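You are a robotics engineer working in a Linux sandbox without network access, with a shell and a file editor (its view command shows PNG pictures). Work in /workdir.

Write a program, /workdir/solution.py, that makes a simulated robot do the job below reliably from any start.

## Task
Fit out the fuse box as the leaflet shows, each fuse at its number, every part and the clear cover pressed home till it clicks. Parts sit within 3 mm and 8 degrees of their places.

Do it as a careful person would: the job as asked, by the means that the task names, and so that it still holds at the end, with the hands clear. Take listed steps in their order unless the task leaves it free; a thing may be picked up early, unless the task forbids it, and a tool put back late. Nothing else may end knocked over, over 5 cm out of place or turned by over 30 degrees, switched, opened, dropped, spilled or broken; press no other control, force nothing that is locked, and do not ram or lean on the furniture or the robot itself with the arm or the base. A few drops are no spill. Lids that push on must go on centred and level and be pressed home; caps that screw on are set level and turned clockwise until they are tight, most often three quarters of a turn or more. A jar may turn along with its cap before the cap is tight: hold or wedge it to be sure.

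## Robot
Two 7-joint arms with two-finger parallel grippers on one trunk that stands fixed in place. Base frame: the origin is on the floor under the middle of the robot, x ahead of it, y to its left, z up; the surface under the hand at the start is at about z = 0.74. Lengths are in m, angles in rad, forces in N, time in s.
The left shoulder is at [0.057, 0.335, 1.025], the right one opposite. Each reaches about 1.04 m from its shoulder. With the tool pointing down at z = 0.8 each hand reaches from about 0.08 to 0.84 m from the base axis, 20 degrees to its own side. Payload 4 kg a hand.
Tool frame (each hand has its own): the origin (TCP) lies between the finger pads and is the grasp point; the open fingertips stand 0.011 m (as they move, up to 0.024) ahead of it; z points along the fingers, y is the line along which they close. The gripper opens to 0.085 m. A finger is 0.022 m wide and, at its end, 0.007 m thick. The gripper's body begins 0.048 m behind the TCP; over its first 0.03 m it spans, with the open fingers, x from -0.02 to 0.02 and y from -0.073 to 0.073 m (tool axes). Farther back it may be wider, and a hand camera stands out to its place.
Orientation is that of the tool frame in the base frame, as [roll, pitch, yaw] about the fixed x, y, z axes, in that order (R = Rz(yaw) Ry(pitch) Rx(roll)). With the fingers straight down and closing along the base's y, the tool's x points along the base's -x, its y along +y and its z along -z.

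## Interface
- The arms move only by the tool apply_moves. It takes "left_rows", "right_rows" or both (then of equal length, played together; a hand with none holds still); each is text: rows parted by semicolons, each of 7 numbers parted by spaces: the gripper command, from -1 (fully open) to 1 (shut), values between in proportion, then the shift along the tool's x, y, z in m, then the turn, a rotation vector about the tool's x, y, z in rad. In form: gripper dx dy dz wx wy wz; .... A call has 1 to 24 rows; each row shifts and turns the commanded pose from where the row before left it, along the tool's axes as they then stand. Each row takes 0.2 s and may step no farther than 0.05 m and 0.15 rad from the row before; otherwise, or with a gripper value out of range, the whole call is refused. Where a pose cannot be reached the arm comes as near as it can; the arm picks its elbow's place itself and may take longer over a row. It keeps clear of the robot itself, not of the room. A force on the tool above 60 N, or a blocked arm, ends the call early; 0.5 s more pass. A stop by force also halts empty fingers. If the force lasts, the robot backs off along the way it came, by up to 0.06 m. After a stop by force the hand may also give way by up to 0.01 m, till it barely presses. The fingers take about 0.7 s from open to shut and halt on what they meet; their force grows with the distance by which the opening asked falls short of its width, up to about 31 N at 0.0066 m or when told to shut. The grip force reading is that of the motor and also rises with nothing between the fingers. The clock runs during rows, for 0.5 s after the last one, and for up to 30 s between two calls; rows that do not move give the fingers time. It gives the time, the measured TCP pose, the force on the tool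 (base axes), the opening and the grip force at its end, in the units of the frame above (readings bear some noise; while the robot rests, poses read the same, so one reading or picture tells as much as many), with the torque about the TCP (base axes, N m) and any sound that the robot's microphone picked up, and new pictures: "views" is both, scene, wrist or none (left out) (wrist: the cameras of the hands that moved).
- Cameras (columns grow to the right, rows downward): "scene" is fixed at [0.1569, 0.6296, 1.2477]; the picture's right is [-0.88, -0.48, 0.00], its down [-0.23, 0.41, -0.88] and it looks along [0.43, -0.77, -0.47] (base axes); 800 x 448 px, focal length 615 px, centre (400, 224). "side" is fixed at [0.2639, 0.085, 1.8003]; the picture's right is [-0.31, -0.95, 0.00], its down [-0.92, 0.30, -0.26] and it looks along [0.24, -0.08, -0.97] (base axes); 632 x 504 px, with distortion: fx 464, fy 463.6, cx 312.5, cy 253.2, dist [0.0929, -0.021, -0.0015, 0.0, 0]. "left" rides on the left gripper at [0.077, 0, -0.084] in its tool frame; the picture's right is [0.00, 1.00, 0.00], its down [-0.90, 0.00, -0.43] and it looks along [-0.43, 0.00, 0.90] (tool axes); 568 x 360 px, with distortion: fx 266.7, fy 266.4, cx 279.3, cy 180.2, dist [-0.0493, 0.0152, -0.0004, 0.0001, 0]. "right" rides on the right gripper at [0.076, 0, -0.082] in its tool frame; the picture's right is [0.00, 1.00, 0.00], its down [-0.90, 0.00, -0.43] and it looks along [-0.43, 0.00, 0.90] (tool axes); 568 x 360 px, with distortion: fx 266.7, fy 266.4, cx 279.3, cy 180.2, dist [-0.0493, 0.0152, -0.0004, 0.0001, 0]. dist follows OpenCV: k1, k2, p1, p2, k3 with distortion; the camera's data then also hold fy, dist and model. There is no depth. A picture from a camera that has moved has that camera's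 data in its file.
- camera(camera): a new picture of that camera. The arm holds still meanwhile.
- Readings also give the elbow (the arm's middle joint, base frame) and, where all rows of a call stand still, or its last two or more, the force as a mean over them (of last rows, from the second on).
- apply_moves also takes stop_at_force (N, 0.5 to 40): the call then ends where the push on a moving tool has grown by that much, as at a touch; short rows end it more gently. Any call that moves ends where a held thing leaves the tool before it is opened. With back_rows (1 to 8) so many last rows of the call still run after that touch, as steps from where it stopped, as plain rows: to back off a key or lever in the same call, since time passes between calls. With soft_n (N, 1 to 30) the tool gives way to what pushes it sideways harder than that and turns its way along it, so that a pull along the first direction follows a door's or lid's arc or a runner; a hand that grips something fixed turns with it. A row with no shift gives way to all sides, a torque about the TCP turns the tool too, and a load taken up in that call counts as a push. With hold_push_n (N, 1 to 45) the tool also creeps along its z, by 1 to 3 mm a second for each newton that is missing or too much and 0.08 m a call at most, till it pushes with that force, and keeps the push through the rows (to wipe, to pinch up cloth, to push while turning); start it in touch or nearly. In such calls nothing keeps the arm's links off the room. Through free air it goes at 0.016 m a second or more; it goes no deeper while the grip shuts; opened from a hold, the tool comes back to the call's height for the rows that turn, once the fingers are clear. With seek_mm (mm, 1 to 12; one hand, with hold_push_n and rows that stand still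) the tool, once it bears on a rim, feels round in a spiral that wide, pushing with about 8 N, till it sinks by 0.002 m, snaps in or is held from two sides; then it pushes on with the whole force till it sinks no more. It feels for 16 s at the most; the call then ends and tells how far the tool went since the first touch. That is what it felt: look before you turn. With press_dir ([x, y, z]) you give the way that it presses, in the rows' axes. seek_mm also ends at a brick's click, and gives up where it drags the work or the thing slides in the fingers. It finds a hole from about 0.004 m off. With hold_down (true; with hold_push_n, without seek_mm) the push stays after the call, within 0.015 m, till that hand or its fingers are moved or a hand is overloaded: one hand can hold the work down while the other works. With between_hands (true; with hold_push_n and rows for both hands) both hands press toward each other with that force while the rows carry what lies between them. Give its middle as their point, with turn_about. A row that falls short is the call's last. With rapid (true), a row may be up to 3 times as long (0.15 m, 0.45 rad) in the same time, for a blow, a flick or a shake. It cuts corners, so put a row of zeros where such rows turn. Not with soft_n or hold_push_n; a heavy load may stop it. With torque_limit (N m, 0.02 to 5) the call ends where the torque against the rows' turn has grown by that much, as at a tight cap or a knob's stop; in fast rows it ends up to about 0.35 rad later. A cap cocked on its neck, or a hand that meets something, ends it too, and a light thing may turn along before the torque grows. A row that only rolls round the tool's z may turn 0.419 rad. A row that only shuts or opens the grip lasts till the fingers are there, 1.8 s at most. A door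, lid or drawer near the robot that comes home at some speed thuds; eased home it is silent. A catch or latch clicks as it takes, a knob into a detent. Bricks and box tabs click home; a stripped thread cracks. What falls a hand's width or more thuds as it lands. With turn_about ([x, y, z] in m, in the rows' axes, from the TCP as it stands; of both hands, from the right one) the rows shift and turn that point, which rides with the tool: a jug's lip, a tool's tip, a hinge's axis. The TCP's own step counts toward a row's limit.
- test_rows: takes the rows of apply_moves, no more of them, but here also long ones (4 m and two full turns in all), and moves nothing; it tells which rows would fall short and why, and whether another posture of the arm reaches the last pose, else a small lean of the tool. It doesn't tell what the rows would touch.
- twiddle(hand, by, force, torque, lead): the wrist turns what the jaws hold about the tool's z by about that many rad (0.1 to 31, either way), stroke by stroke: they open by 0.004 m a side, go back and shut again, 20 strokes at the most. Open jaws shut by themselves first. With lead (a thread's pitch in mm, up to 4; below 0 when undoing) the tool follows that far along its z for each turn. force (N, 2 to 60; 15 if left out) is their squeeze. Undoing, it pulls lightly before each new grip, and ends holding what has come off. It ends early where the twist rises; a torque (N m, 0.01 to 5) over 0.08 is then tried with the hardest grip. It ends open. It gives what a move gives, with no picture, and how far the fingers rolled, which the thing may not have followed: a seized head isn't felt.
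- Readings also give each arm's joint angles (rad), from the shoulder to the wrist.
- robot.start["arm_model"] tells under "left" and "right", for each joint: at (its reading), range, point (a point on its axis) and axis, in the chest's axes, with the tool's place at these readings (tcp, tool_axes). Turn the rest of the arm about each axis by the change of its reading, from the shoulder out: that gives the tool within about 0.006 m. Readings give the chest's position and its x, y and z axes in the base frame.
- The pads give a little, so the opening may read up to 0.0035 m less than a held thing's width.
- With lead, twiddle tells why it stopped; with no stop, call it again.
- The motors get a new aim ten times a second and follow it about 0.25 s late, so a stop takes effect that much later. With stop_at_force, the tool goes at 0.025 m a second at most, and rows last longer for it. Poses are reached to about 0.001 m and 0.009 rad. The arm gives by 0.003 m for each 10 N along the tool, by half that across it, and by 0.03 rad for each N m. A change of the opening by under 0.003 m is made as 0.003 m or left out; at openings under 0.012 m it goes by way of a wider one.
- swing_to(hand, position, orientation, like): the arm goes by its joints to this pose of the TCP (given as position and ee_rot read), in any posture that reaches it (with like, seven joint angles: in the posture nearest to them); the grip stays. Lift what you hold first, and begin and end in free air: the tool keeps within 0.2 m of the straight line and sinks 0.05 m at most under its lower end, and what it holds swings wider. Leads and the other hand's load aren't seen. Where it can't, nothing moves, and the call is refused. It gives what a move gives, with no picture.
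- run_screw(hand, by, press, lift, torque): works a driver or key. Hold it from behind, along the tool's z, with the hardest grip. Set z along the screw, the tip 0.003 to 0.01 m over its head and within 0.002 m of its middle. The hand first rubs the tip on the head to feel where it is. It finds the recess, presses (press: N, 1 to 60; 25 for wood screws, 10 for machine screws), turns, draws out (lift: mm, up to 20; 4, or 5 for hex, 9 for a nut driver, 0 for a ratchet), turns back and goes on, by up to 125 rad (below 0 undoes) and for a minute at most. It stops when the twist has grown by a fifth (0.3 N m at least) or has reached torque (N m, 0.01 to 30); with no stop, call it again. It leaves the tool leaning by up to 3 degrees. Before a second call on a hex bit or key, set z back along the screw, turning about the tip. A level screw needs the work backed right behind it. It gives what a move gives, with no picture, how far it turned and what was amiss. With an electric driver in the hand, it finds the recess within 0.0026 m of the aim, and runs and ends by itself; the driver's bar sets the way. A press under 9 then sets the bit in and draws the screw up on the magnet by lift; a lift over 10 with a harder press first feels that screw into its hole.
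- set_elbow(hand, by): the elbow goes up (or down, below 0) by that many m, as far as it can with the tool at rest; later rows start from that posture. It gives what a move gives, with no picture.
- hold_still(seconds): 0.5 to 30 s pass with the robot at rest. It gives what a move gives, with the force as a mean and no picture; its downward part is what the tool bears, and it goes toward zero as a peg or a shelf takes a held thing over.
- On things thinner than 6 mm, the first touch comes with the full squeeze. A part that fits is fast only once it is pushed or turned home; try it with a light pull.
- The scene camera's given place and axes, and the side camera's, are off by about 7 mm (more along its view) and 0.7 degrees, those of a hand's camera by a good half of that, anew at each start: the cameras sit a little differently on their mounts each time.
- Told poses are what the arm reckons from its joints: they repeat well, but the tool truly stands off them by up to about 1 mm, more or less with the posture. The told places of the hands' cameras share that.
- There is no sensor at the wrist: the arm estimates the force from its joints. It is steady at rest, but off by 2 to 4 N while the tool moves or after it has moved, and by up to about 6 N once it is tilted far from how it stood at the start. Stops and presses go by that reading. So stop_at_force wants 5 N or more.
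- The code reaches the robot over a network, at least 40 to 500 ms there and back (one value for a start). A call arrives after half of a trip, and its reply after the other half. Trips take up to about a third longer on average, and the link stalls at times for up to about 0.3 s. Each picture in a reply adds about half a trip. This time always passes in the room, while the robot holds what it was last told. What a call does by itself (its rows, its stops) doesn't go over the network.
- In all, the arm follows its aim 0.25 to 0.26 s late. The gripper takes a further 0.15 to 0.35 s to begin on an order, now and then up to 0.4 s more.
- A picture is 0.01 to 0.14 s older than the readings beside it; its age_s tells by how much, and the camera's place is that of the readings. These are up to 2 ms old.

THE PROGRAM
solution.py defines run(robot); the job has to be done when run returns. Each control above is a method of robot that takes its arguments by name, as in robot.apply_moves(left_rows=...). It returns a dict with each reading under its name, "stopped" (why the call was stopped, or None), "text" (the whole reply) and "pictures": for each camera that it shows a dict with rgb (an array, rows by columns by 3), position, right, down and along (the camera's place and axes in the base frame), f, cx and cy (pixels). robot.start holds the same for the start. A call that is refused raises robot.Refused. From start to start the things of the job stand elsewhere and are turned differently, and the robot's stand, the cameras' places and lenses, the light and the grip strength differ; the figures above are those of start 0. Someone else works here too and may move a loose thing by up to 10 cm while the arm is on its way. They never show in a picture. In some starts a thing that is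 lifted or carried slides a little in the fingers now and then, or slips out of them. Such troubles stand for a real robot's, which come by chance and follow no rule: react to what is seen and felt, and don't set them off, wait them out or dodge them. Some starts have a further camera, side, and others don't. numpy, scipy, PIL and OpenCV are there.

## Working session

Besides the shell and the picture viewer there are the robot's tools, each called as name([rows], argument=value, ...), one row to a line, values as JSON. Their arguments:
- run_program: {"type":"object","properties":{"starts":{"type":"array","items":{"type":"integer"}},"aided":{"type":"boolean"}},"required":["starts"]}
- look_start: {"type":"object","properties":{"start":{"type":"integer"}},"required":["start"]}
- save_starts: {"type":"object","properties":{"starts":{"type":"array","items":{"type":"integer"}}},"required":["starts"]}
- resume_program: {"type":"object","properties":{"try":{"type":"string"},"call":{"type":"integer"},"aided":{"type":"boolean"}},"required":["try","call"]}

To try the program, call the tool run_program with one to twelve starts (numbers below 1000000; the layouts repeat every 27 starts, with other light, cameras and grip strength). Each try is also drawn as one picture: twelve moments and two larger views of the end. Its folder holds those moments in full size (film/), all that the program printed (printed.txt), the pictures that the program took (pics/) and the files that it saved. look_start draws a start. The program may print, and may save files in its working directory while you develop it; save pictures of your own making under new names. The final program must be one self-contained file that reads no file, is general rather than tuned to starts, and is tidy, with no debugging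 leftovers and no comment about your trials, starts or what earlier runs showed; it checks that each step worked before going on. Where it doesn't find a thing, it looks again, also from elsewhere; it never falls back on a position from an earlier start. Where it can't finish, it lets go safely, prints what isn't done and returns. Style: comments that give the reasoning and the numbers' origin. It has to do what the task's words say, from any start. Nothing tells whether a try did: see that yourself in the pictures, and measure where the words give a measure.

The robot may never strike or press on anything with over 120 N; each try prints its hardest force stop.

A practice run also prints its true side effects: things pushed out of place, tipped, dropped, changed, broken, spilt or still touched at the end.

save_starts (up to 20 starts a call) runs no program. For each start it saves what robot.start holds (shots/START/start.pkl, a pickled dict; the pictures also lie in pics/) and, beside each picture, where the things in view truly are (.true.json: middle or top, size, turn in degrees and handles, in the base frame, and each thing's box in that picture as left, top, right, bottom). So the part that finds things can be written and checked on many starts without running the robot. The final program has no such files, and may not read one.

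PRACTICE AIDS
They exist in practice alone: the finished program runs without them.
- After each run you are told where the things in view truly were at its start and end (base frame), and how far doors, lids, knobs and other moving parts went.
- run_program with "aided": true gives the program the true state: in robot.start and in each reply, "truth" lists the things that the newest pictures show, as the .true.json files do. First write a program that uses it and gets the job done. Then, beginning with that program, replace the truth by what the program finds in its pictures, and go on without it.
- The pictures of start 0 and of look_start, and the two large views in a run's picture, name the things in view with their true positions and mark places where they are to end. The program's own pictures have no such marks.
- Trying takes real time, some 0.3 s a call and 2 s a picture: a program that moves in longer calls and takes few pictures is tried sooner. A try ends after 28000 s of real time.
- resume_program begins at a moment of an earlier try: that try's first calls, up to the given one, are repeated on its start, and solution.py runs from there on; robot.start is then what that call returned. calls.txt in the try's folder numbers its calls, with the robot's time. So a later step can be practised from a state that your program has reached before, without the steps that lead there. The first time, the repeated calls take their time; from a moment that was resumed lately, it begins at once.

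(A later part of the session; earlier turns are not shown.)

```bash
cd /workdir && cat src/e_parts.py src/f_bench.py
```

```text
# ---------------------------------------------------------------- the parts

class Kind:
    """A kind of part, with sizes in mm as measured in close pictures. Its frame has the origin in
    the middle of the body, x along the width, y through the thickness and z away from the pins."""

    def __init__(self, name, colours, size, pins, grip, force):
        self.name, self.colours = name, colours
        self.size = np.array(size) * MM
        self.width, self.thickness, self.height = self.size
        self.body = Shape(np.eye(4), self.size / 2)
        pins = Shape.spans(*pins).moved(frame(-Z * self.height / 2)) if pins else Shape()
        self.shape = self.body + pins
        self.looks = [(self.body, colours, 0), (pins, METAL, 0)]      # what a camera sees: shape, colours, how much higher
        self.pin_length = -self.shape.corners()[:, 2].min() - self.height / 2
        self.radius = np.linalg.norm(self.shape.corners(), axis=1).max()
        self.grip = grip * MM       # how far above the body's foot the fingertips take it
        self.force = force          # a little more than its catch takes (N)
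        self.cloud = np.concatenate([place(pose, grid(*[np.linspace(-1, 1, 9)] * 3) * half)
                                     for pose, half in zip(self.shape.poses, self.shape.halves)])


def blades(inner, outer, length, rows=(0,)):
    return [((side * inner, side * outer), (y - 0.6, y + 0.6), (-length, 0)) for side in (-1, 1) for y in rows]


FUSES = {amps: Kind(f"{colour} {amps} A fuse", {colour: 1, "white": 0.4}, (19.6, 5.6, 13.3),
                    blades(1.7, 7.4, 6.7), 10.5, 14)
         for amps, colour in {30: "green", 20: "yellow", 15: "blue", 10: "red", 5: "orange", 3: "purple"}.items()}
BLACK_RELAY, WHITE_RELAY = (Kind(f"{name} relay", {name: 1, "grey": grey}, (22, 15, 25.3),
                                 blades(2.1, 8, 7.7, (-4, 4)), 18, 20)
                            for name, grey in (("black", 0.45), ("white", 0.6)))
IGNITER = Kind("igniter", {"blue": 1}, (53.3, 24, 35.5), [((-14.5, 14.5), (-6, 6), (-11.5, 0))], 20, 24)
DIODE = Kind("diode", {"brown": 1}, (18, 10.6, 17), blades(1.7, 7.2, 7), 12, 18)
FLASHER = Kind("flasher", dict(white=1, grey=1, black=0.7), (28, 28, 33), blades(1.7, 9.1, 9), 20, 18)
# Its can mirrors the wood, but for a band of 45 degrees to either side of the top. From any side that
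# band looks like a thinner can (radius times sin 45), which lies a third of the radius higher.
FLASHER.looks = [(Can.spans(((-10.5, 10.5), (-10.5, 10.5), (-11.5, 16))), FLASHER.colours, 4 * MM),
                 (Can.spans(((-14, 14), (-14, 14), (16, 16.5))), NEUTRAL | dict(wood=0.5), 0),
                 (Can.spans(((-14.5, 14.5), (-14.5, 14.5), (-16.5, -11.5))), dict(black=1, grey=0.3), 0),
                 (FLASHER.looks[1][0], METAL | dict(black=0.55, wood=0.35), 0)]
COVER = Kind("cover", dict(grey=1, white=1, blue=0.5), (31, 135, 27), [], 15, 24)      # the blue plate shows through it
COVER.looks = [(Shape.spans(((-15.5, 15.5), (-67.5, 67.5), (12, 13.5))), COVER.colours, 0)]        # its walls hardly show
KINDS = [*FUSES.values(), BLACK_RELAY, WHITE_RELAY, FLASHER, IGNITER, DIODE, COVER]
LOOKALIKES = [(BLACK_RELAY, WHITE_RELAY, FLASHER, COVER), (FUSES[15], IGNITER)]

# The ways to rest on a level top; where the pins point sideways, they point along y.
FLAT, UPRIGHT, HEAD_DOWN = frame(turn=X * np.pi / 2), np.eye(4), frame(turn=X * np.pi)
ON_EDGE = FLAT @ frame(turn=Z * np.pi / 2)
HALF_TURN = frame(turn=Z * np.pi)       # every part looks and fits the same after this
PLAUSIBLE = 0.55        # a guess that stands out less than this from what is round it is dropped
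RANDOM = np.random.default_rng(0)


def resting(kind, rest, floor):
    """The pose of a part that rests that way on the floor. On a rack, an upright one has its pins in a slot."""
    bearing = kind.body if rest is UPRIGHT and floor > TABLE + 12 * MM else kind.shape
    return shifted(rest, Z * (floor - bearing.moved(rest).corners()[:, 2].min()))


class Sight:
    """The pixels of one view round a place, as rays, and how well each suits each piece of a part."""

    def __init__(self, view, kind, middle, bench):
        pitch, reach = place(inverse(view.pose), middle)[2] / view.focal[0], 1.25 * kind.radius + 6 * MM
        stride = int(reach / pitch / 60) + 1
        columns, rows = (np.arange(max(at - reach / pitch, 0), min(at + reach / pitch, size), stride).astype(int)
                         for at, size in zip(view.pixels(middle), view.size))
        patch = np.ix_(rows, columns)
        self.eye, self.kind, self.rays = view.eye, kind, view.rays(grid(rows, columns)[:, ::-1])
        self.pixel_area = (stride * pitch) ** 2

        def depth(shape):
            return (shape.near(middle, 2 * reach) + view.fingers).depths(self.eye, self.rays).min(0)

        @functools.cache
        def shown(name):
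            """How likely each ray shows this material, and the same where no known thing could have given it."""
            share = cv2.GaussianBlur(view.shows({name: 1}), (0, 0), 0.8)[patch].ravel()
            return np.array([share, share * np.isinf(depth(bench.lookalikes(view, name)))])

        self.screen, self.suits = depth(bench.fixtures()), []
        for _, colours, _ in kind.looks:
            suit, telling = 2 * sum(shown(name) * weight for name, weight in colours.items()) - 1
            self.suits.append(np.maximum(np.minimum(suit, 0), telling))

    def covered(self, poses, picks=slice(None), grown=0.0):
        """For each piece of the part and each pose, the rays that meet this piece first."""
        rays = self.rays[picks]
        depths = np.array([shape.grown(grown).moved(shifted(poses, Z * lift)).depths(self.eye, rays)
                           .reshape(-1, len(shape.poses), len(rays)).min(1) for shape, _, lift in self.kind.looks])
        return (depths == depths.min(0)) & (depths < self.screen[picks])

    def scores(self, poses, picks=slice(None)):
        """The area that suits the part at each pose, less the area that doesn't."""
        return self.pixel_area * sum(hit @ suit[picks] for hit, suit in zip(self.covered(poses, picks), self.suits))

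    def ranks(self, poses):
        """Like scores, but quicker: only a sample of the rays on which the poses differ is cast."""
        hits = self.covered(poses[:6])
        picks = np.flatnonzero((hits != hits[:, :1]).any((0, 1)))
        return max(1, len(picks) / 400) * self.scores(poses, RANDOM.permutation(np.r_[picks, 0])[:400])

    def contrast(self, pose):
        """The area of the body that is in sight, and how much better its colour suits there than
        in a band round it (1 at best)."""
        inside = self.covered(pose)[0, 0]
        near, far = (self.covered(pose, grown=by * MM).any((0, 1)) for by in (2, 5))
        inner, outer = (self.suits[0][zone].sum() / max(zone.sum(), 1) for zone in (inside, far & ~near))
        return inside.sum() * self.pixel_area, (inner - outer) / 2


def polish(sights, pose, axes, spread, rounds, fault=lambda poses: 0):
    """Improves a pose by the cross-entropy method: random steps (mm and degrees, in the given axes,
    about the part's middle), of which the best set the next round's middle and spread."""
    pivot = frame(pose[:3, 3], turn_of(axes))

    def stepped(steps):
        return pivot @ frame(steps[..., :3], steps[..., 3:]) @ inverse(pivot) @ pose

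    mean, scatter = np.zeros(6), np.diag((spread * np.repeat([MM, DEG], 3)) ** 2)
    for _ in range(rounds):
        steps = RANDOM.multivariate_normal(np.zeros(6), scatter, 24, method="eigh", check_valid="ignore")
        steps = np.stack([steps, -steps], 1).reshape(-1, 6)
        poses = stepped(mean + steps)
        best = steps[np.argsort(fault(poses) - sum(sight.ranks(poses) for sight in sights))[:10]]
        mean, scatter = mean + best.mean(0), 0.3 * scatter + 0.7 * best.T @ best / len(best)
    return stepped(mean)


class Part:
    """A loose part near a place, with the pose that suits the three best views of it."""

    def __init__(self, kind, middle, views, bench, careful=False):
        self.kind, self.inspected = kind, careful
        self.views = sorted((view for view in views if view.faces(middle)), key=lambda view: view.rating(middle))[:3]
        sights = [Sight(view, kind, middle, bench) for view in self.views]
        fixtures = bench.fixtures().near(middle, 3 * kind.radius)

        def scores(poses):
            return sum(sight.scores(poses) for sight in sights)

        def merit(fit):
            # Nearly all parts lie flat, so another way of resting has to suit a twentieth better.
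            return scores(fit[0])[0] * (1 if fit[2] is FLAT else 0.95)

        floor = 1 - fixtures.depths(np.r_[middle[:2], 1], -Z[None]).min()
        floors = {floor, bench.table} if floor > TABLE + 5 * MM else {floor}
        rests = [UPRIGHT] if kind is COVER else [FLAT, UPRIGHT, HEAD_DOWN] + [ON_EDGE] * (kind is not FLASHER)
        headings = frame(np.r_[middle[:2], 0], np.outer(np.arange(0, 180, 15) * DEG, Z))
        roll, shift, fits = 30 * (kind is FLASHER), 2 + 0.08 * kind.radius / MM, []
        for rest, floor in itertools.product(rests, floors):
            pose = resting(kind, rest, floor)
            first = headings[sum(sight.ranks(headings @ pose) for sight in sights).argmax()]
            # The body's outline hardly tells which end has the pins, so all four ways get a chance.
            for quarter in range(4 if abs(rest[2, 2]) < 0.5 else 1):
                axes = first @ frame(turn=Z * quarter * np.pi / 2)
                spread = [shift, shift, 0, 0, roll * (rest is FLAT), 8]
                fits.append((polish(sights, axes @ pose, axes, spread, 4), rest is FLAT, rest))
        likely = sorted(fits, key=merit)[-4:]
        fits = [(polish(sights, pose, level_axes(pose), [0.8, 0.8, 0, 0, roll * flat / 2, 2], 8), flat, rest)
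                for pose, flat, rest in likely[-2:]]
        self.pose, _, self.rest = max(fits, key=merit)
        self.crowded = kind.shape.gaps(self.pose, (RACKS + HARDWARE).moved(bench.box))[0] < 3 * MM
        if self.crowded and len(sights) > 1 and careful:
            # It may lean on what it touches. It can neither sink into that nor float above it.
            slotless = (TABLE_TOP + HARDWARE).moved(bench.box).near(middle, 3 * kind.radius)

            def fault(poses):
                sunk = -np.minimum(kind.body.gaps(poses, fixtures), kind.shape.gaps(poses, slotless))
                afloat = kind.shape.gaps(poses, fixtures)
                return len(sights) * kind.radius * (1.5 * np.maximum(sunk - MM, 0) + 0.7 * np.maximum(afloat - MM, 0))

            poses = np.array([polish(sights, shifted(pose, 3 * MM * Z), np.eye(4), [2, 2, 2.5, 18, 18, 8], 16, fault)
                              for pose, _, _ in likely + fits])
            worth = scores(poses) - fault(poses)
            if worth.max() > 1.03 * (scores(self.pose) - fault(self.pose))[0]:
                self.pose, self.rest = poses[worth.argmax()], None
        if kind is FLASHER and careful:
            self.find_roll(sights)
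        self.score = scores(self.pose)[0] / len(sights)
        self.area, self.quality = self.standing_out(sights)

    def find_roll(self, sights):
        """Turns the flasher about its axis till its blades fit. Each view may be shifted a little by itself."""
        shifts = frame(grid(*[(-0.7 * MM, 0, 0.7 * MM)] * 2, [0]))
        foot = place(self.pose, -Z * self.kind.height / 2)
        for rolls in (np.arange(-90, 90, 10), np.arange(-12, 13, 2)):
            poses, total = self.pose @ frame(turn=np.outer(rolls * DEG, Z)), 0
            for sight in sights:
                picks = np.linalg.norm(np.cross(unit(sight.rays), foot - sight.eye), axis=1) < 15 * MM
                if picks.any():
                    total = total + np.max([sight.scores(shift @ poses, picks) for shift in shifts], 0)
            self.pose = poses[np.convolve(np.pad(total, 1, "edge"), (1, 2, 1), "valid").argmax()]

    def standing_out(self, sights):
        areas, contrasts = np.transpose([sight.contrast(self.pose) for sight in sights])
        return areas.max(), areas @ contrasts / max(areas.sum(), 1e-9)

    def track(self, view, bench):
        """Trims the pose to a new close view. Gives whether the part lies as was thought."""
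        sight, before = Sight(view, self.kind, self.middle, bench), self.pose
        self.pose = polish([sight], before, np.eye(4), [1.5, 1.5, 0, 0, 0, 3], 10)
        distance, angle = apart(before, self.pose)
        if distance > 6 * MM or angle > 12 * DEG or self.standing_out([sight])[1] < 0.45:
            return False
        if self.inspected or self.kind is COVER:
            return True
        # Seen from afar, the wrong side may have been taken for the one with the pins.
        turned = frame(self.middle, np.outer((1, 2, 3), Z * np.pi / 2)) @ shifted(self.pose, -self.middle)
        rivals = np.array([polish([sight], pose, np.eye(4), [1.5, 1.5, 0, 0, 0, 1], 4) for pose in turned])
        sights = [sight] + [Sight(earlier, self.kind, self.middle, bench) for earlier in self.views]
        own, *others = sum(sight.scores(np.r_[[self.pose], rivals]) for sight in sights)
        return own > 0.98 * max(others)

    def doubt(self):
        """Notes that its pose is not to be relied on till it has been looked at closely again."""
        self.rest, self.inspected = None, False

    @property
    def lies_free(self):
        """Whether it rests on the open table in its usual way."""
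        return self.rest is (UPRIGHT if self.kind is COVER else FLAT) and not self.crowded

    @property
    def needs_a_look(self):
        """Whether the pose, or the kind, may be wrong. A plainly seen part stands out by 0.8 or more."""
        return not self.inspected and (not self.lies_free or self.kind is FLASHER or self.quality < 0.75)

    @property
    def middle(self):
        return self.pose[:3, 3]

    def shape(self):
        return self.kind.shape.moved(self.pose)

    def overlaps(self, other):
        return self.kind.body.gaps(self.pose, other.shape())[0] < -3 * MM


def has_shifted(view, kind, pose):
    """Whether a fuse that is held upright has slid or turned in the fingers. Down the picture its side
    and its top are two bands on the table; their bounds tell its place, and their widths its turn."""
    across, up = view.tool[:3, 1], pose[:3, 2]
    near = np.cross(up, across)
    near *= np.sign(near @ (view.eye - pose[:3, 3]))
    slides, turns = grid(np.arange(-8, 8, 0.1) * MM, np.arange(-30, 18) * DEG).T
    poses = frame(pose[:3, 3] + np.outer(slides, up), np.outer(turns, np.cross(near, up)))
    edges = np.array([near * y * kind.thickness / 2 + up * z * kind.height / 2 for y, z in ((1, -1), (1, 1), (-1, 1))])
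    bounds = view.pixels(edges @ poses[:, :3, :3].transpose(0, 2, 1) + poses[:, None, :3, 3])[..., 1]
    rows = np.arange(bounds.min() - 2, bounds.max() + 2, 0.1)
    columns = view.pixels(pose[:3, 3] + np.outer(np.linspace(-0.4, 0.4, 17) * kind.width, across))[:, 0]
    tones = np.median(np.log(view.colours(np.stack(np.meshgrid(columns, rows), -1)) + 15), 1)
    tones -= 0.6 * tones.mean(1, keepdims=True)     # hue counts for more than brightness
    sums = np.cumsum(np.r_[[np.zeros(3)], tones - tones.mean(0)], 0)
    bounds = np.pad(np.searchsorted(rows, bounds), ((0, 0), (1, 1)), constant_values=(0, len(rows)))
    best = ((np.diff(sums[bounds], axis=1) ** 2).sum(-1) / np.maximum(np.diff(bounds), 1)).sum(1).argmax()
    # Blur widens the bright top, so that a fuse that sits true reads as -1.8 +- 0.9 mm and -9 +- 1.5 degrees.
    return abs(slides[best] + 1.8 * MM) > 4 * MM or abs(turns[best] + 9 * DEG) > 4.5 * DEG


def level_axes(pose):
    """Level axes whose y points the way of the part's pins or, if it stands, of its own y."""
    way = -pose[:3, 2] if abs(pose[2, 2]) < 0.9 else pose[:3, 1]
    return frame(turn=Z * np.arctan2(-way[0], way[1]))


# ---------------------------------------------------------------- the bench

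LEAFLET_WIDTH, LEAFLET_HEIGHT, LEAFLET_LEAN = 0.424, 0.30, 25 * DEG


class Bench:
    """All that is known of the table: the box with its fixtures, the leaflet and the loose parts."""

    def __init__(self, box, unseated):
        self.box, self.table = box, box[2, 3] - BOX_HEIGHT
        self.leaflet, self.loose = Shape(), []
        self.seated, self.unseated = [], unseated       # (kind, pose) of the parts that are in; the others' kinds

    def seat(self, kind, pose):
        self.seated.append((kind, pose))
        self.unseated.remove(kind)
        self.loose = [part for part in self.loose if part.kind in self.unseated]

    def furniture(self):
        """All that stays in place on the table."""
        return sum((kind.body.moved(pose) for kind, pose in self.seated), (HARDWARE + RACKS).moved(self.box)) + self.leaflet

    def fixtures(self):
        return self.furniture() + TABLE_TOP.moved(self.box)

    def clutter(self, but=None):
        return sum((part.shape() for part in self.loose if part is not but), Shape())

    def lookalikes(self, view, colour):
        """The known things that may show this colour."""
        known = [(shape.moved(self.box), colours) for shape, colours in BOX_LOOKS]
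        known += [(kind.body.moved(pose), kind.colours | NEUTRAL) for kind, pose in self.seated]
        return sum((shape for shape, colours in known if colour in colours), view.fingers + self.leaflet).grown(1.2 * MM)

    def find_leaflet(self, views):
        """Finds its lower edge: the longest straight line behind the box where wood gives way to paper."""
        xs, ys = np.arange(self.box[0, 3] + 0.125, 1.05, 2 * MM), np.arange(-0.7, 0.7, 4 * MM)
        points = []
        for view in views:
            wood, paper = (view.plan(view.shows(names), frame(Z * TABLE), xs, ys) > 0.5
                           for names in (dict(wood=1), dict(white=1, grey=1)))
            rows, columns = np.nonzero(wood[:-4] & paper[2:-2] & paper[4:])
            edge = np.c_[xs[rows + 1], ys[columns], np.full(len(rows), TABLE)]
            points.append(edge[view.sees(edge)])
        points, lines = np.concatenate(points), []
        for yaw in np.arange(-30, 30, 0.5) * DEG:
            local = place(frame(turn=-Z * yaw), points)
            counts, bounds = np.histogram(local[:, 0], np.arange(0.3, 1.4, 4 * MM))
            lines.append((counts.max(), yaw, local[np.abs(local[:, 0] - bounds[counts.argmax()] - 2 * MM) < 4 * MM]))
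        count, yaw, line = max(lines, key=lambda entry: entry[0])
        if count < 50:
            return False
        # Of the points on that line, those of the leaflet are the most that its width can span.
        along = np.sort(line[:, 1])
        ends = np.searchsorted(along, along + LEAFLET_WIDTH + 4 * MM)
        first = (ends - np.arange(len(along))).argmax()
        a, b = along[first], along[ends[first] - 1]
        foot = frame(turn=Z * yaw) @ frame((np.median(line[:, 0]), (a + b) / 2, TABLE))
        half = max(LEAFLET_WIDTH - (b - a) / 2, LEAFLET_WIDTH / 2) + 3 * MM
        # It stands like a tent, so all that is behind its face counts as solid.
        face = foot @ frame(turn=Y * LEAFLET_LEAN) @ frame((0.11, 0, LEAFLET_HEIGHT / 2))
        self.leaflet = Shape(face, (0.11, half, LEAFLET_HEIGHT / 2))
        return True

    def blobs(self, view, wanted):
        """The kind and place of each patch in the view that has a kind's colour, about its size
        and, but for the wanted kind, wood round it."""
        pitch = 2 * MM
        xs, ys = (np.arange(-0.3, 0.3, pitch) + at for at in view.eye[:2])
        points = np.stack(np.meshgrid(xs, ys, TABLE, indexing="ij"), -1)[:, :, 0]
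        spots = np.float32(view.pixels(points))
        inside = ((spots > 1) & (spots < view.size - 2)).all(-1)
        plans = {name: cv2.remap(view.shows({name: 1}), spots, None, cv2.INTER_LINEAR) * inside for name in MATERIALS}
        wood = plans.pop("wood")
        for name, plan in plans.items():
            shown = plan > 0.05
            plan[shown] *= ~self.lookalikes(view, name).grown(MM).hides(points[shown], view.eye)
        for kind in dict.fromkeys(self.unseated):
            colour = sum(plans[name] * weight for name, weight in kind.colours.items())
            core = np.ones((int(kind.size.min() * 0.45 / pitch) + 1,) * 2)
            _, labels, stats, centres = cv2.connectedComponentsWithStats(
                cv2.morphologyEx(np.uint8(colour > 0.42), cv2.MORPH_OPEN, core))
            faces = np.prod(kind.size) / kind.size
            areas = stats[:, cv2.CC_STAT_AREA] * pitch ** 2
            least = faces.max() if kind is COVER or kind is FLASHER else faces.min()
            for label in np.flatnonzero((0.35 * least < areas) & (areas < 2 * faces.sum())):
                patch = labels == label
                near, far = (cv2.dilate(np.uint8(patch), np.ones((size, size))) for size in (5, 15))
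                on_wood = kind is wanted or wood[far > near].mean() > 0.2
                if colour[patch].mean() - 2 * colour[far > near].mean() < 0.45 or not on_wood:
                    continue
                column, row = centres[label]
                ray = np.array([[xs[0] + row * pitch, ys[0] + column * pitch, TABLE]]) - view.eye
                raised = self.fixtures().moved(frame(Z * max(kind.size.min() / 2, 5 * MM)))
                middle = view.eye + ray[0] * raised.depths(view.eye, ray).min()
                if view.faces(middle):
                    yield kind, middle

    def notice(self, views, but=None, wanted=None):
        """Brings the list of loose parts up to date with these views. A wanted kind may also claim
        what has passed for another kind so far; a close look has to settle that."""
        for part in [part for part in self.loose if part is not but]:
            sights = [Sight(view, part.kind, part.middle, self) for view in views if view.faces(part.middle)]
            area, quality = part.standing_out(sights) if sights else (0, 1)
            if area > 0.6 * part.area and quality < 0.4:
                self.loose.remove(part)

        def claims(kind):
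            return [part for part in self.loose if kind is not wanted or part.kind is kind or part.inspected]

        found = []
        blobs = [(view, kind, middle) for view in views for kind, middle in self.blobs(view, wanted)]
        for view, kind, middle in sorted(blobs, key=lambda blob: blob[0].rating(blob[2])):
            known = claims(kind) + [part for part in found if part.kind is kind and part.quality > PLAUSIBLE]
            if not any(part.shape().near(middle, 4 * MM).poses.size or part.shape().hides(middle[None], view.eye)[0]
                       for part in known):
                found.append(Part(kind, middle, views, self))
        # Where two guesses claim one patch, the one that explains more of it wins.
        for part in sorted(found, key=lambda part: -part.score):
            if part.quality > PLAUSIBLE and not any(map(part.overlaps, claims(part.kind))):
                if any(map(part.overlaps, self.loose)):
                    part.doubt()
                self.loose.append(part)

    def settle(self, part, views):
        """Replaces a guess by what these close views show in its place. Gives that part, or None."""
        self.loose.remove(part)
        if not any(view.faces(part.middle) for view in views):
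            return None
        rivals = [kind for group in LOOKALIKES if part.kind in group for kind in group if kind in self.unseated]
        kind = max(rivals, key=lambda kind: Part(kind, part.middle, views, self).score) if rivals[1:] else part.kind
        found = Part(kind, part.middle, views, self, careful=True)
        if found.quality > PLAUSIBLE and np.linalg.norm((found.middle - part.middle)[:2]) < 1.3 * kind.radius:
            self.loose = [other for other in self.loose if not found.overlaps(other)] + [found]
        else:
            found = None
        self.notice(views, found)
        return found
```

```bash
cd /workdir && cat src/g_grips.py; sed -n 1,200p src/h_work.py
```

```text
# ---------------------------------------------------------------- ways to grip

# The parts lie on their sides and go in upright. The hand can lean about 60 degrees with its camera
# on top before it meets the table, so it picks at 60 and is left with 30 for putting in.
SEATING_LEAN = 30 * DEG
BACK_OFF = frame(-Z * 0.055)        # from here the grasp point is in the middle of the hand's picture
SIDE_ROOM = 6 * MM                  # between each open finger and the part


def seating_grip(kind):
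    """The tool's pose in the frame of a part that is to be put in. For a part that lies with its y
    axis down, one corner of each fingertip is on the table."""
    tool = pointing_down((0, 0, 0), np.pi / 2, 0 if kind is COVER else SEATING_LEAN)
    corner = np.array([0, PAD_HALF_WIDTH if kind is COVER else kind.thickness / 2, kind.grip - kind.height / 2])
    return shifted(tool, corner - place(tool, (-PAD_HALF_WIDTH, 0, tip_reach(kind.width))))


def ready_pose(kind, middle, axes):
    """A part's pose as seating_grip wants it, from its middle and its level axes."""
    return frame(middle) @ axes @ (UPRIGHT if kind is COVER else FLAT @ HALF_TURN)


def cant(kind, poses):
    """How far each pose is tilted from lying flat or, for the cover, from standing."""
    up = poses[..., 2, :3]
    level = up[..., 2] if kind is COVER else np.hypot(up[..., 0], up[..., 1]) if kind is FLASHER else np.abs(up[..., 1])
    return np.arccos(np.clip(level, -1, 1))


def laying_leans(kind, held):
    """(cost, lean) for the two best leans of the hand for putting down what it holds like this.
    A part that is let go within 45 degrees of flat topples flat."""
    leans = np.arange(-60, 46, 2.5)
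    cants = cant(kind, frame(turn=np.outer(np.pi - leans * DEG, Y)) @ held) / DEG
    costs = np.where(cants < 45, cants / 10, 7) + np.abs(leans) / 30
    gentle = np.where(np.abs(leans) <= max(0, abs(leans[costs.argmin()]) - 20), costs, np.inf)
    return [(costs[k], leans[k] * DEG) for k in {costs.argmin(), gentle.argmin()}]


def level_pose(part):
    """The part's pose; for the flasher, which is round, the one whose x axis is level."""
    roll = np.arctan2(-part.pose[2, 0], part.pose[2, 1]) if part.kind is FLASHER else 0
    return part.pose @ frame(turn=Z * roll)


def holds(part, hand, failed):
    """For each direction from which the hand could pinch two opposite faces of the part: the costs
    and the tool's poses for several places and depths, the part's width, and its span between the fingers."""
    kind, pose = part.kind, level_pose(part)
    cloud = place(pose, kind.cloud)
    low, high = np.sort(kind.body.moved(pose).corners()[:, 2])[[0, -1]]
    # The fingertips go down to the body's lowest point, or less far; a tall part is taken by its top 22 mm.
    asides, lifts = grid(np.array([0, -4, 4, -8, 8, -11, 11]) * MM, np.array([0.3, 1.5, 3, 5, 8, 12]) * MM).T
    levels = max(low, high - 0.022) + lifts
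    # With each grip that has failed here, a firm hold counts for more against an easy way to lay the part down.
    failed = [old for old in failed if np.linalg.norm(old[:3, 3] - part.middle) < 0.05]
    care = 1 + len(failed)
    for axis, flip in itertools.product(range(3), (-1, 1)):
        across = flip * pose[:3, axis]
        along = cloud @ across
        width, faces = np.ptp(along), [cloud[side * along > (side * along).max() - 0.1 * MM] for side in (-1, 1)]
        if abs(across[2]) > 0.72 or width > FULL_OPENING - 3 * SIDE_ROOM:
            continue
        down, upright = unit(across * across[2] - Z), frame(part.middle)
        upright[:3, :3] = np.transpose([np.cross(across, down), across, down])
        for lean in (0, -20, 20, -40, 40):
            square = upright @ frame(turn=Y * lean * DEG)
            effort = min(laying_leans(kind, inverse(square) @ pose))[0] / care + abs(lean) / 60 + (axis == 2)
            # Beside a wall or far out, the hand may have to come askew. The squeeze then turns the part.
            for skew, tilt in grid((0, -18, 18, -35, 35), (0, -12, 12)):
                tool = frame(part.middle, Z * skew * DEG) @ shifted(square, -part.middle) @ frame(turn=X * tilt * DEG)
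                spans = place(inverse(tool), kind.shape.moved(pose).corners())[:, 1]
                if not hand.in_reach(tool, -0.01) or np.ptp(spans) > FULL_OPENING - 2 * SIDE_ROOM:
                    continue
                ends = spans.min() - 2 * SIDE_ROOM, spans.max() + 2 * SIDE_ROOM
                tips = place(tool, grid((-PAD_HALF_WIDTH, PAD_HALF_WIDTH), ends, [0]))
                depths = (levels - tips[:, 2].min() - asides * tool[2, 0]) / tool[2, 2]
                # A good grip has much of each face under its pad, and evenly about the part's middle.
                shares, offset = 1, 0
                for x, _, z in (place(inverse(tool), face).T for face in faces):
                    inside = (np.abs(x - asides[:, None]) < PAD_HALF_WIDTH) & (z < depths[:, None] - 0.5 * MM)
                    shares = np.minimum(shares, inside.mean(1) * max(1, np.ptp(x) / (2 * PAD_HALF_WIDTH)))
                    offset = offset + inside @ x / np.maximum(inside.sum(1), 1) / 2
                again = sum(abs(old[:3, 1] @ tool[:3, 1]) > 0.9 and old[:3, 2] @ tool[:3, 2] > 0.96 for old in failed)
                costs = (np.interp(shares, (0.1, 0.35, 1), (9, 3.3, 0)) + np.abs(offset) / (4 * MM)
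                         + effort + abs(skew) / 14 + abs(tilt) / 8 + 2 * again / care)
                tools = tool @ frame(np.c_[asides, np.full(len(asides), sum(ends) / 2), depths - tip_reach(width)])
                fit = ((shares > (0.6 if kind is FLASHER else 0.45 if axis == 2 else 0.12))
                       & hand.in_reach(tools, 3 * MM) & hand.in_reach(tools @ BACK_OFF, 3 * MM))
                if fit.any():
                    yield costs[fit], tools[fit], width, np.ptp(spans)


def fetching_grips(part, hand, obstacles, failed):
    """(cost, tool pose, opening) of the best grips that are clear of the obstacles, cheapest first.
    Those that are like one of the failed tool poses cost more."""
    near, grips = obstacles.near(part.middle, 0.3), []
    for costs, tools, width, span in sorted(holds(part, hand, failed), key=lambda hold: hold[0].min()):
        if len(grips) == 16 and costs.min() > grips[-1][0]:
            break
        best = (np.inf,)
        # Room between the fingers and the part, room round the fingers (mm), and the cost of having so little.
        for inside, outside, narrow in ((6, 4, 0), (4.5, 2.5, 0.6), (3, 1.5, 1.6), (2, 0.5, 3.2)):
            opening = span + 2 * inside * MM
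            shape = finger_shape(opening, width).grown(np.array([outside, outside, 0]) * MM) + HAND_BODY.grown(2 * MM)
            totals = np.where(shape.gaps(tools, near, MM) > 0, costs + narrow, np.inf)
            best = min(best, (totals.min(), tools[totals.argmin()], opening), key=lambda grip: grip[0])
            if best[0] < costs.min() + narrow + 0.6:
                break
        if np.isfinite(best[0]):
            grips = sorted([*grips, best], key=lambda grip: grip[0])[:16]
    return grips


# ---------------------------------------------------------------- the job

# The leaflet's steps in order: what goes in, the middle of its socket's top, and how far above
# that the part's foot is when it is home (mm).
STEPS = [*zip((BLACK_RELAY, WHITE_RELAY, WHITE_RELAY, BLACK_RELAY), RELAY_SOCKETS, [-4.4] * 4),
         (FLASHER, FLASHER_SLOT, 0.7), (IGNITER, IGNITER_SOCKET, 2), (DIODE, DIODE_SLOT, 2),
         *zip((FUSES[amps] for amps in (30, 15, 10, 5, 20, 10, 3, 15)), FUSE_SLOTS, [0.7] * 8),
         (COVER, (0, 0, 0), -6.5)]
DOWN = 2.5 * MM     # a part that is home reads within 1.7 mm of its height; one in its funnel, 3.5 mm higher
ATTEMPTS = 10


class Fitter:
    """Does the job. Either hand fetches a part and lays it in front of the box with its pins to the
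    left; the right hand picks it up from there and puts it in."""

    def __init__(self, robot):
        self.left, self.right = self.hands = Hand(robot, "left"), Hand(robot, "right")
        self.bench = None
        self.last_seen = {}         # for each kind, where a search begins
        self.failed = []            # tool poses of the grips that did not bring their part away

    # ------------------------------------------------------------ getting about

    def obstacles(self, hand, but=None):
        other = self.right if hand is self.left else self.left
        unknown = Shape.spans(((150, 1200), (-900, 900), (700, 800)))     # nothing loose is 60 mm tall
        known = unknown if self.bench is None else self.bench.fixtures() + self.bench.clutter(but)
        return known + other.shape().moved(other.pose)

    def hands_for(self, point):
        """Both hands, the better one for this point first. The right one does all that it reaches with ease."""
        easy = np.linalg.norm((point - self.right.shoulder)[:2]) < 0.62
        return (self.right, self.left) if easy or point[1] < 0 else (self.left, self.right)

    def arrive(self, hand, goal, then=()):
        """Brings the hand to the goal, with the other one out of the way. Gives whether it could."""
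        if not hand.in_reach(np.array([goal, *then])).all():
            return False
        for other in self.hands:
            if other is not hand and not other.at(other.rest):
                other.park(self.obstacles(other))
        obstacles = self.obstacles(hand)
        return hand.shape().gaps(goal, obstacles)[0] > 2 * MM and hand.reach(goal, obstacles, then)

    def first_reached(self, hand, options):
        """Tries the options, each a goal and the poses after it, and again with the arm untwisted."""
        for _ in range(2):
            for number, (goal, *then) in enumerate(options):
                if self.arrive(hand, goal, then):
                    return number
            hand.park(self.obstacles(hand))
        return None

    def park(self):
        for hand in self.hands:
            hand.park(self.obstacles(hand))
        return True

    # ------------------------------------------------------------ looking

    def view_from(self, hand, goal):
        """A list with the picture from that tool pose, or an empty one. Shut fingers would hide its middle."""
        hand.asked = FULL_OPENING
        return [hand.look()] if self.arrive(hand, goal) else []

    def view_of(self, hand, target, distance, yaw, lean):
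        """The same for a target and a side (degrees, for the right hand; mirrored for the left)."""
        return self.view_from(hand, looking_at(target, distance, -hand.side * yaw * DEG, lean * DEG))

    def find_box(self):
        """Finds the box, and with it calibrates both cameras."""
        self.park()
        for x, y in grid((0.58, 0.43, 0.7), (-0.05, 0.15, -0.25)):
            views = self.view_of(self.right, np.array([x, y, TABLE]), 0.32, -180, -30)
            match, box = spot_box(*views) if views else (0, None)
            if match > 0.45:        # the box matches by 0.55 to 0.7, anything else by 0.35 at most
                break
        else:
            raise Setback("it is not to be found")
        rough = frame(np.r_[box[:2, 3], TABLE + BOX_HEIGHT], turn_of(box))
        for hand in (self.right, self.left):
            views = []
            for distance in (0.19, 0.24):
                for yaw, lean in ((-270, 20), (-270, -10), (-180, -25), (-180, -50), (-90, -45), (-90, -10), (0, -5)):
                    views += self.view_of(hand, place(rough, (0.035, -0.04, 0)), distance, yaw, lean)
                box = calibrate(hand, views, rough)
                if box is not None:
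                    break
                hand.park(self.obstacles(hand))
            else:
                raise Setback("too few pictures show it clearly")
            self.bench = self.bench or Bench(box, [kind for kind, _, _ in STEPS])
            rough = frame(np.r_[box[:2, 3], TABLE + BOX_HEIGHT], turn_of(box))
            hand.bias = hand.bias + box[:3, 3] - self.bench.box[:3, 3]
            hand.read(hand.reply)
        return True

    def survey_view(self, spot, again=False):
        """A picture from 0.3 m above the spot, by the hand on that side; the second time from elsewhere."""
        hand = self.hands_for(np.r_[spot, TABLE])[0]
        sides = [(-180, -22), (-180, -40), (-90, -25)] if spot[0] > 0.5 else [(-90, -25), (0, -20), (-180, -10)]
        for yaw, lean in sides[again:]:
            views = self.view_of(hand, np.r_[spot, TABLE], 0.3, yaw, lean)
            if views:
                break
        return views

    def survey(self):
        """Finds the leaflet and the loose parts."""
        views = []
        for spot in ((0.58, 0.12), (0.75, 0.12), (0.75, 0.36), (0.58, 0.36), (0.4, 0.36), (0.4, 0.12), (0.4, -0.1), (0.4, -0.33),
                     (0.4, -0.56), (0.58, -0.56), (0.75, -0.56), (0.75, -0.33), (0.58, -0.33), (0.58, -0.1), (0.75, -0.1)):
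            views += self.survey_view(spot)
        if not self.bench.find_leaflet(views):
            for spot in grid([0.78], (-0.25, 0, 0.25)):
                views += self.survey_view(spot, again=True)
            self.bench.find_leaflet(views)
        self.bench.notice(views)
        return True

    def locate(self, kind):
        """A loose part of this kind whose pose can be relied on. If none is known, the whole table is
        searched twice, from different sides and beginning where one was last seen."""
        spots = grid((0.36, 0.48, 0.6, 0.74), np.arange(-0.6, 0.5, 0.2))
        last = self.last_seen.get(kind, self.bench.box[:3, 3])[:2]
        spots = [last, *spots[np.linalg.norm(spots - last, axis=1).argsort()]]

        def candidates():
            return [part for part in self.bench.loose if part.kind is kind
                    and not (part.needs_a_look and any(np.linalg.norm(part.middle - at) < 0.012 for at in refuted))]

        for again in (False, True):
            refuted = []
            for number, spot in enumerate(spots):
                # A twin that is not accounted for may have fallen onto the socket, so it is sought nearby first.
                while len(candidates()) >= (1 if again or number > 3 else self.bench.unseated.count(kind)):
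                    part = min(candidates(), key=lambda part: np.linalg.norm(part.middle[:2] - last) - 0.3 * part.quality)
                    if not part.needs_a_look:
                        return part
                    refuted.append(part.middle)
                    self.inspect(part)
                self.bench.notice(self.survey_view(spot, again), wanted=kind)
        return None

    def inspect(self, part):
        """Looks at the part closely from three sides."""
        middle, views = part.middle, []
        hand = self.hands_for(middle)[0]
        sides = [*grid(np.arange(-315, 1, 45), (10, -55)), (-180, -25), (-90, -25), (-180, -45), (-135, -40), (-225, -40)]
        goals = [looking_at(middle, 0.18, yaw * DEG, lean * DEG) for yaw, lean in sides]
        fixtures = self.bench.fixtures() + self.bench.clutter(part)
        goals = [goal for goal in goals if not fixtures.hides(middle[None] + 2 * MM * Z, (goal @ CAMERA)[:3, 3])[0]]

        if part.kind is FLASHER:        # its blades show from that end and from the sides only
            goals = [goal for goal in goals if (goal @ CAMERA)[:3, 2] @ part.pose[:3, 2] > -0.25]

        def likeness(goal):
            # The first view is to face the pins, each further one to differ from those before.
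            sight = (goal @ CAMERA)[:3, 2]
            alike = max((sight @ view.pose[:3, 2] for view in views), default=-sight @ part.pose[:3, 2])
            return alike + 0.03 * apart(goal, hand.pose)[1]

        while goals and len(views) < 3:
            views += self.view_from(hand, goals.pop(np.argmin([likeness(goal) for goal in goals])))
        self.bench.settle(part, views)

    # ------------------------------------------------------------ picking up and putting down

    def approach(self, hand, part, grips):
        """Brings the open hand before the first of the grips that it can reach, and looks at the part
        from there. Gives that grip, as the part now lies."""
        hand.asked = grips[0][1]
        number = self.first_reached(hand, [(tool @ BACK_OFF, tool) for tool, _ in grips])
        if number is None:
            return None
        tool, opening = grips[number]
        hand.move(tool @ BACK_OFF, opening=opening)
        view, before = hand.look(), part.pose
        self.last_seen[part.kind] = part.middle
        if not part.track(view, self.bench):
            part.pose = before
            part.doubt()
            raise Setback("it does not lie as was thought")
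        tool = part.pose @ inverse(before) @ tool
        self.bench.notice([view], part)        # its neighbours may have been moved
        if hand.shape().gaps(tool, self.bench.clutter(part))[0] < -2 * MM:
            raise Setback("something has come in the way")
        part.doubt()        # from here on the fingers may shift it
        return tool

    def take(self, hand, part):
        """Shuts the fingers on the part, checks that they hold it, notes how it sits in them and lifts it."""
        kind = part.kind
        hand.move(opening=0)
        pose, level = (inverse(hand.pose) @ pose for pose in (part.pose, level_pose(part)))
        axis = np.abs(level[1, :3]).argmax()
        squaring = np.cross(level[:3, axis] * np.sign(level[1, axis]), Y)
```

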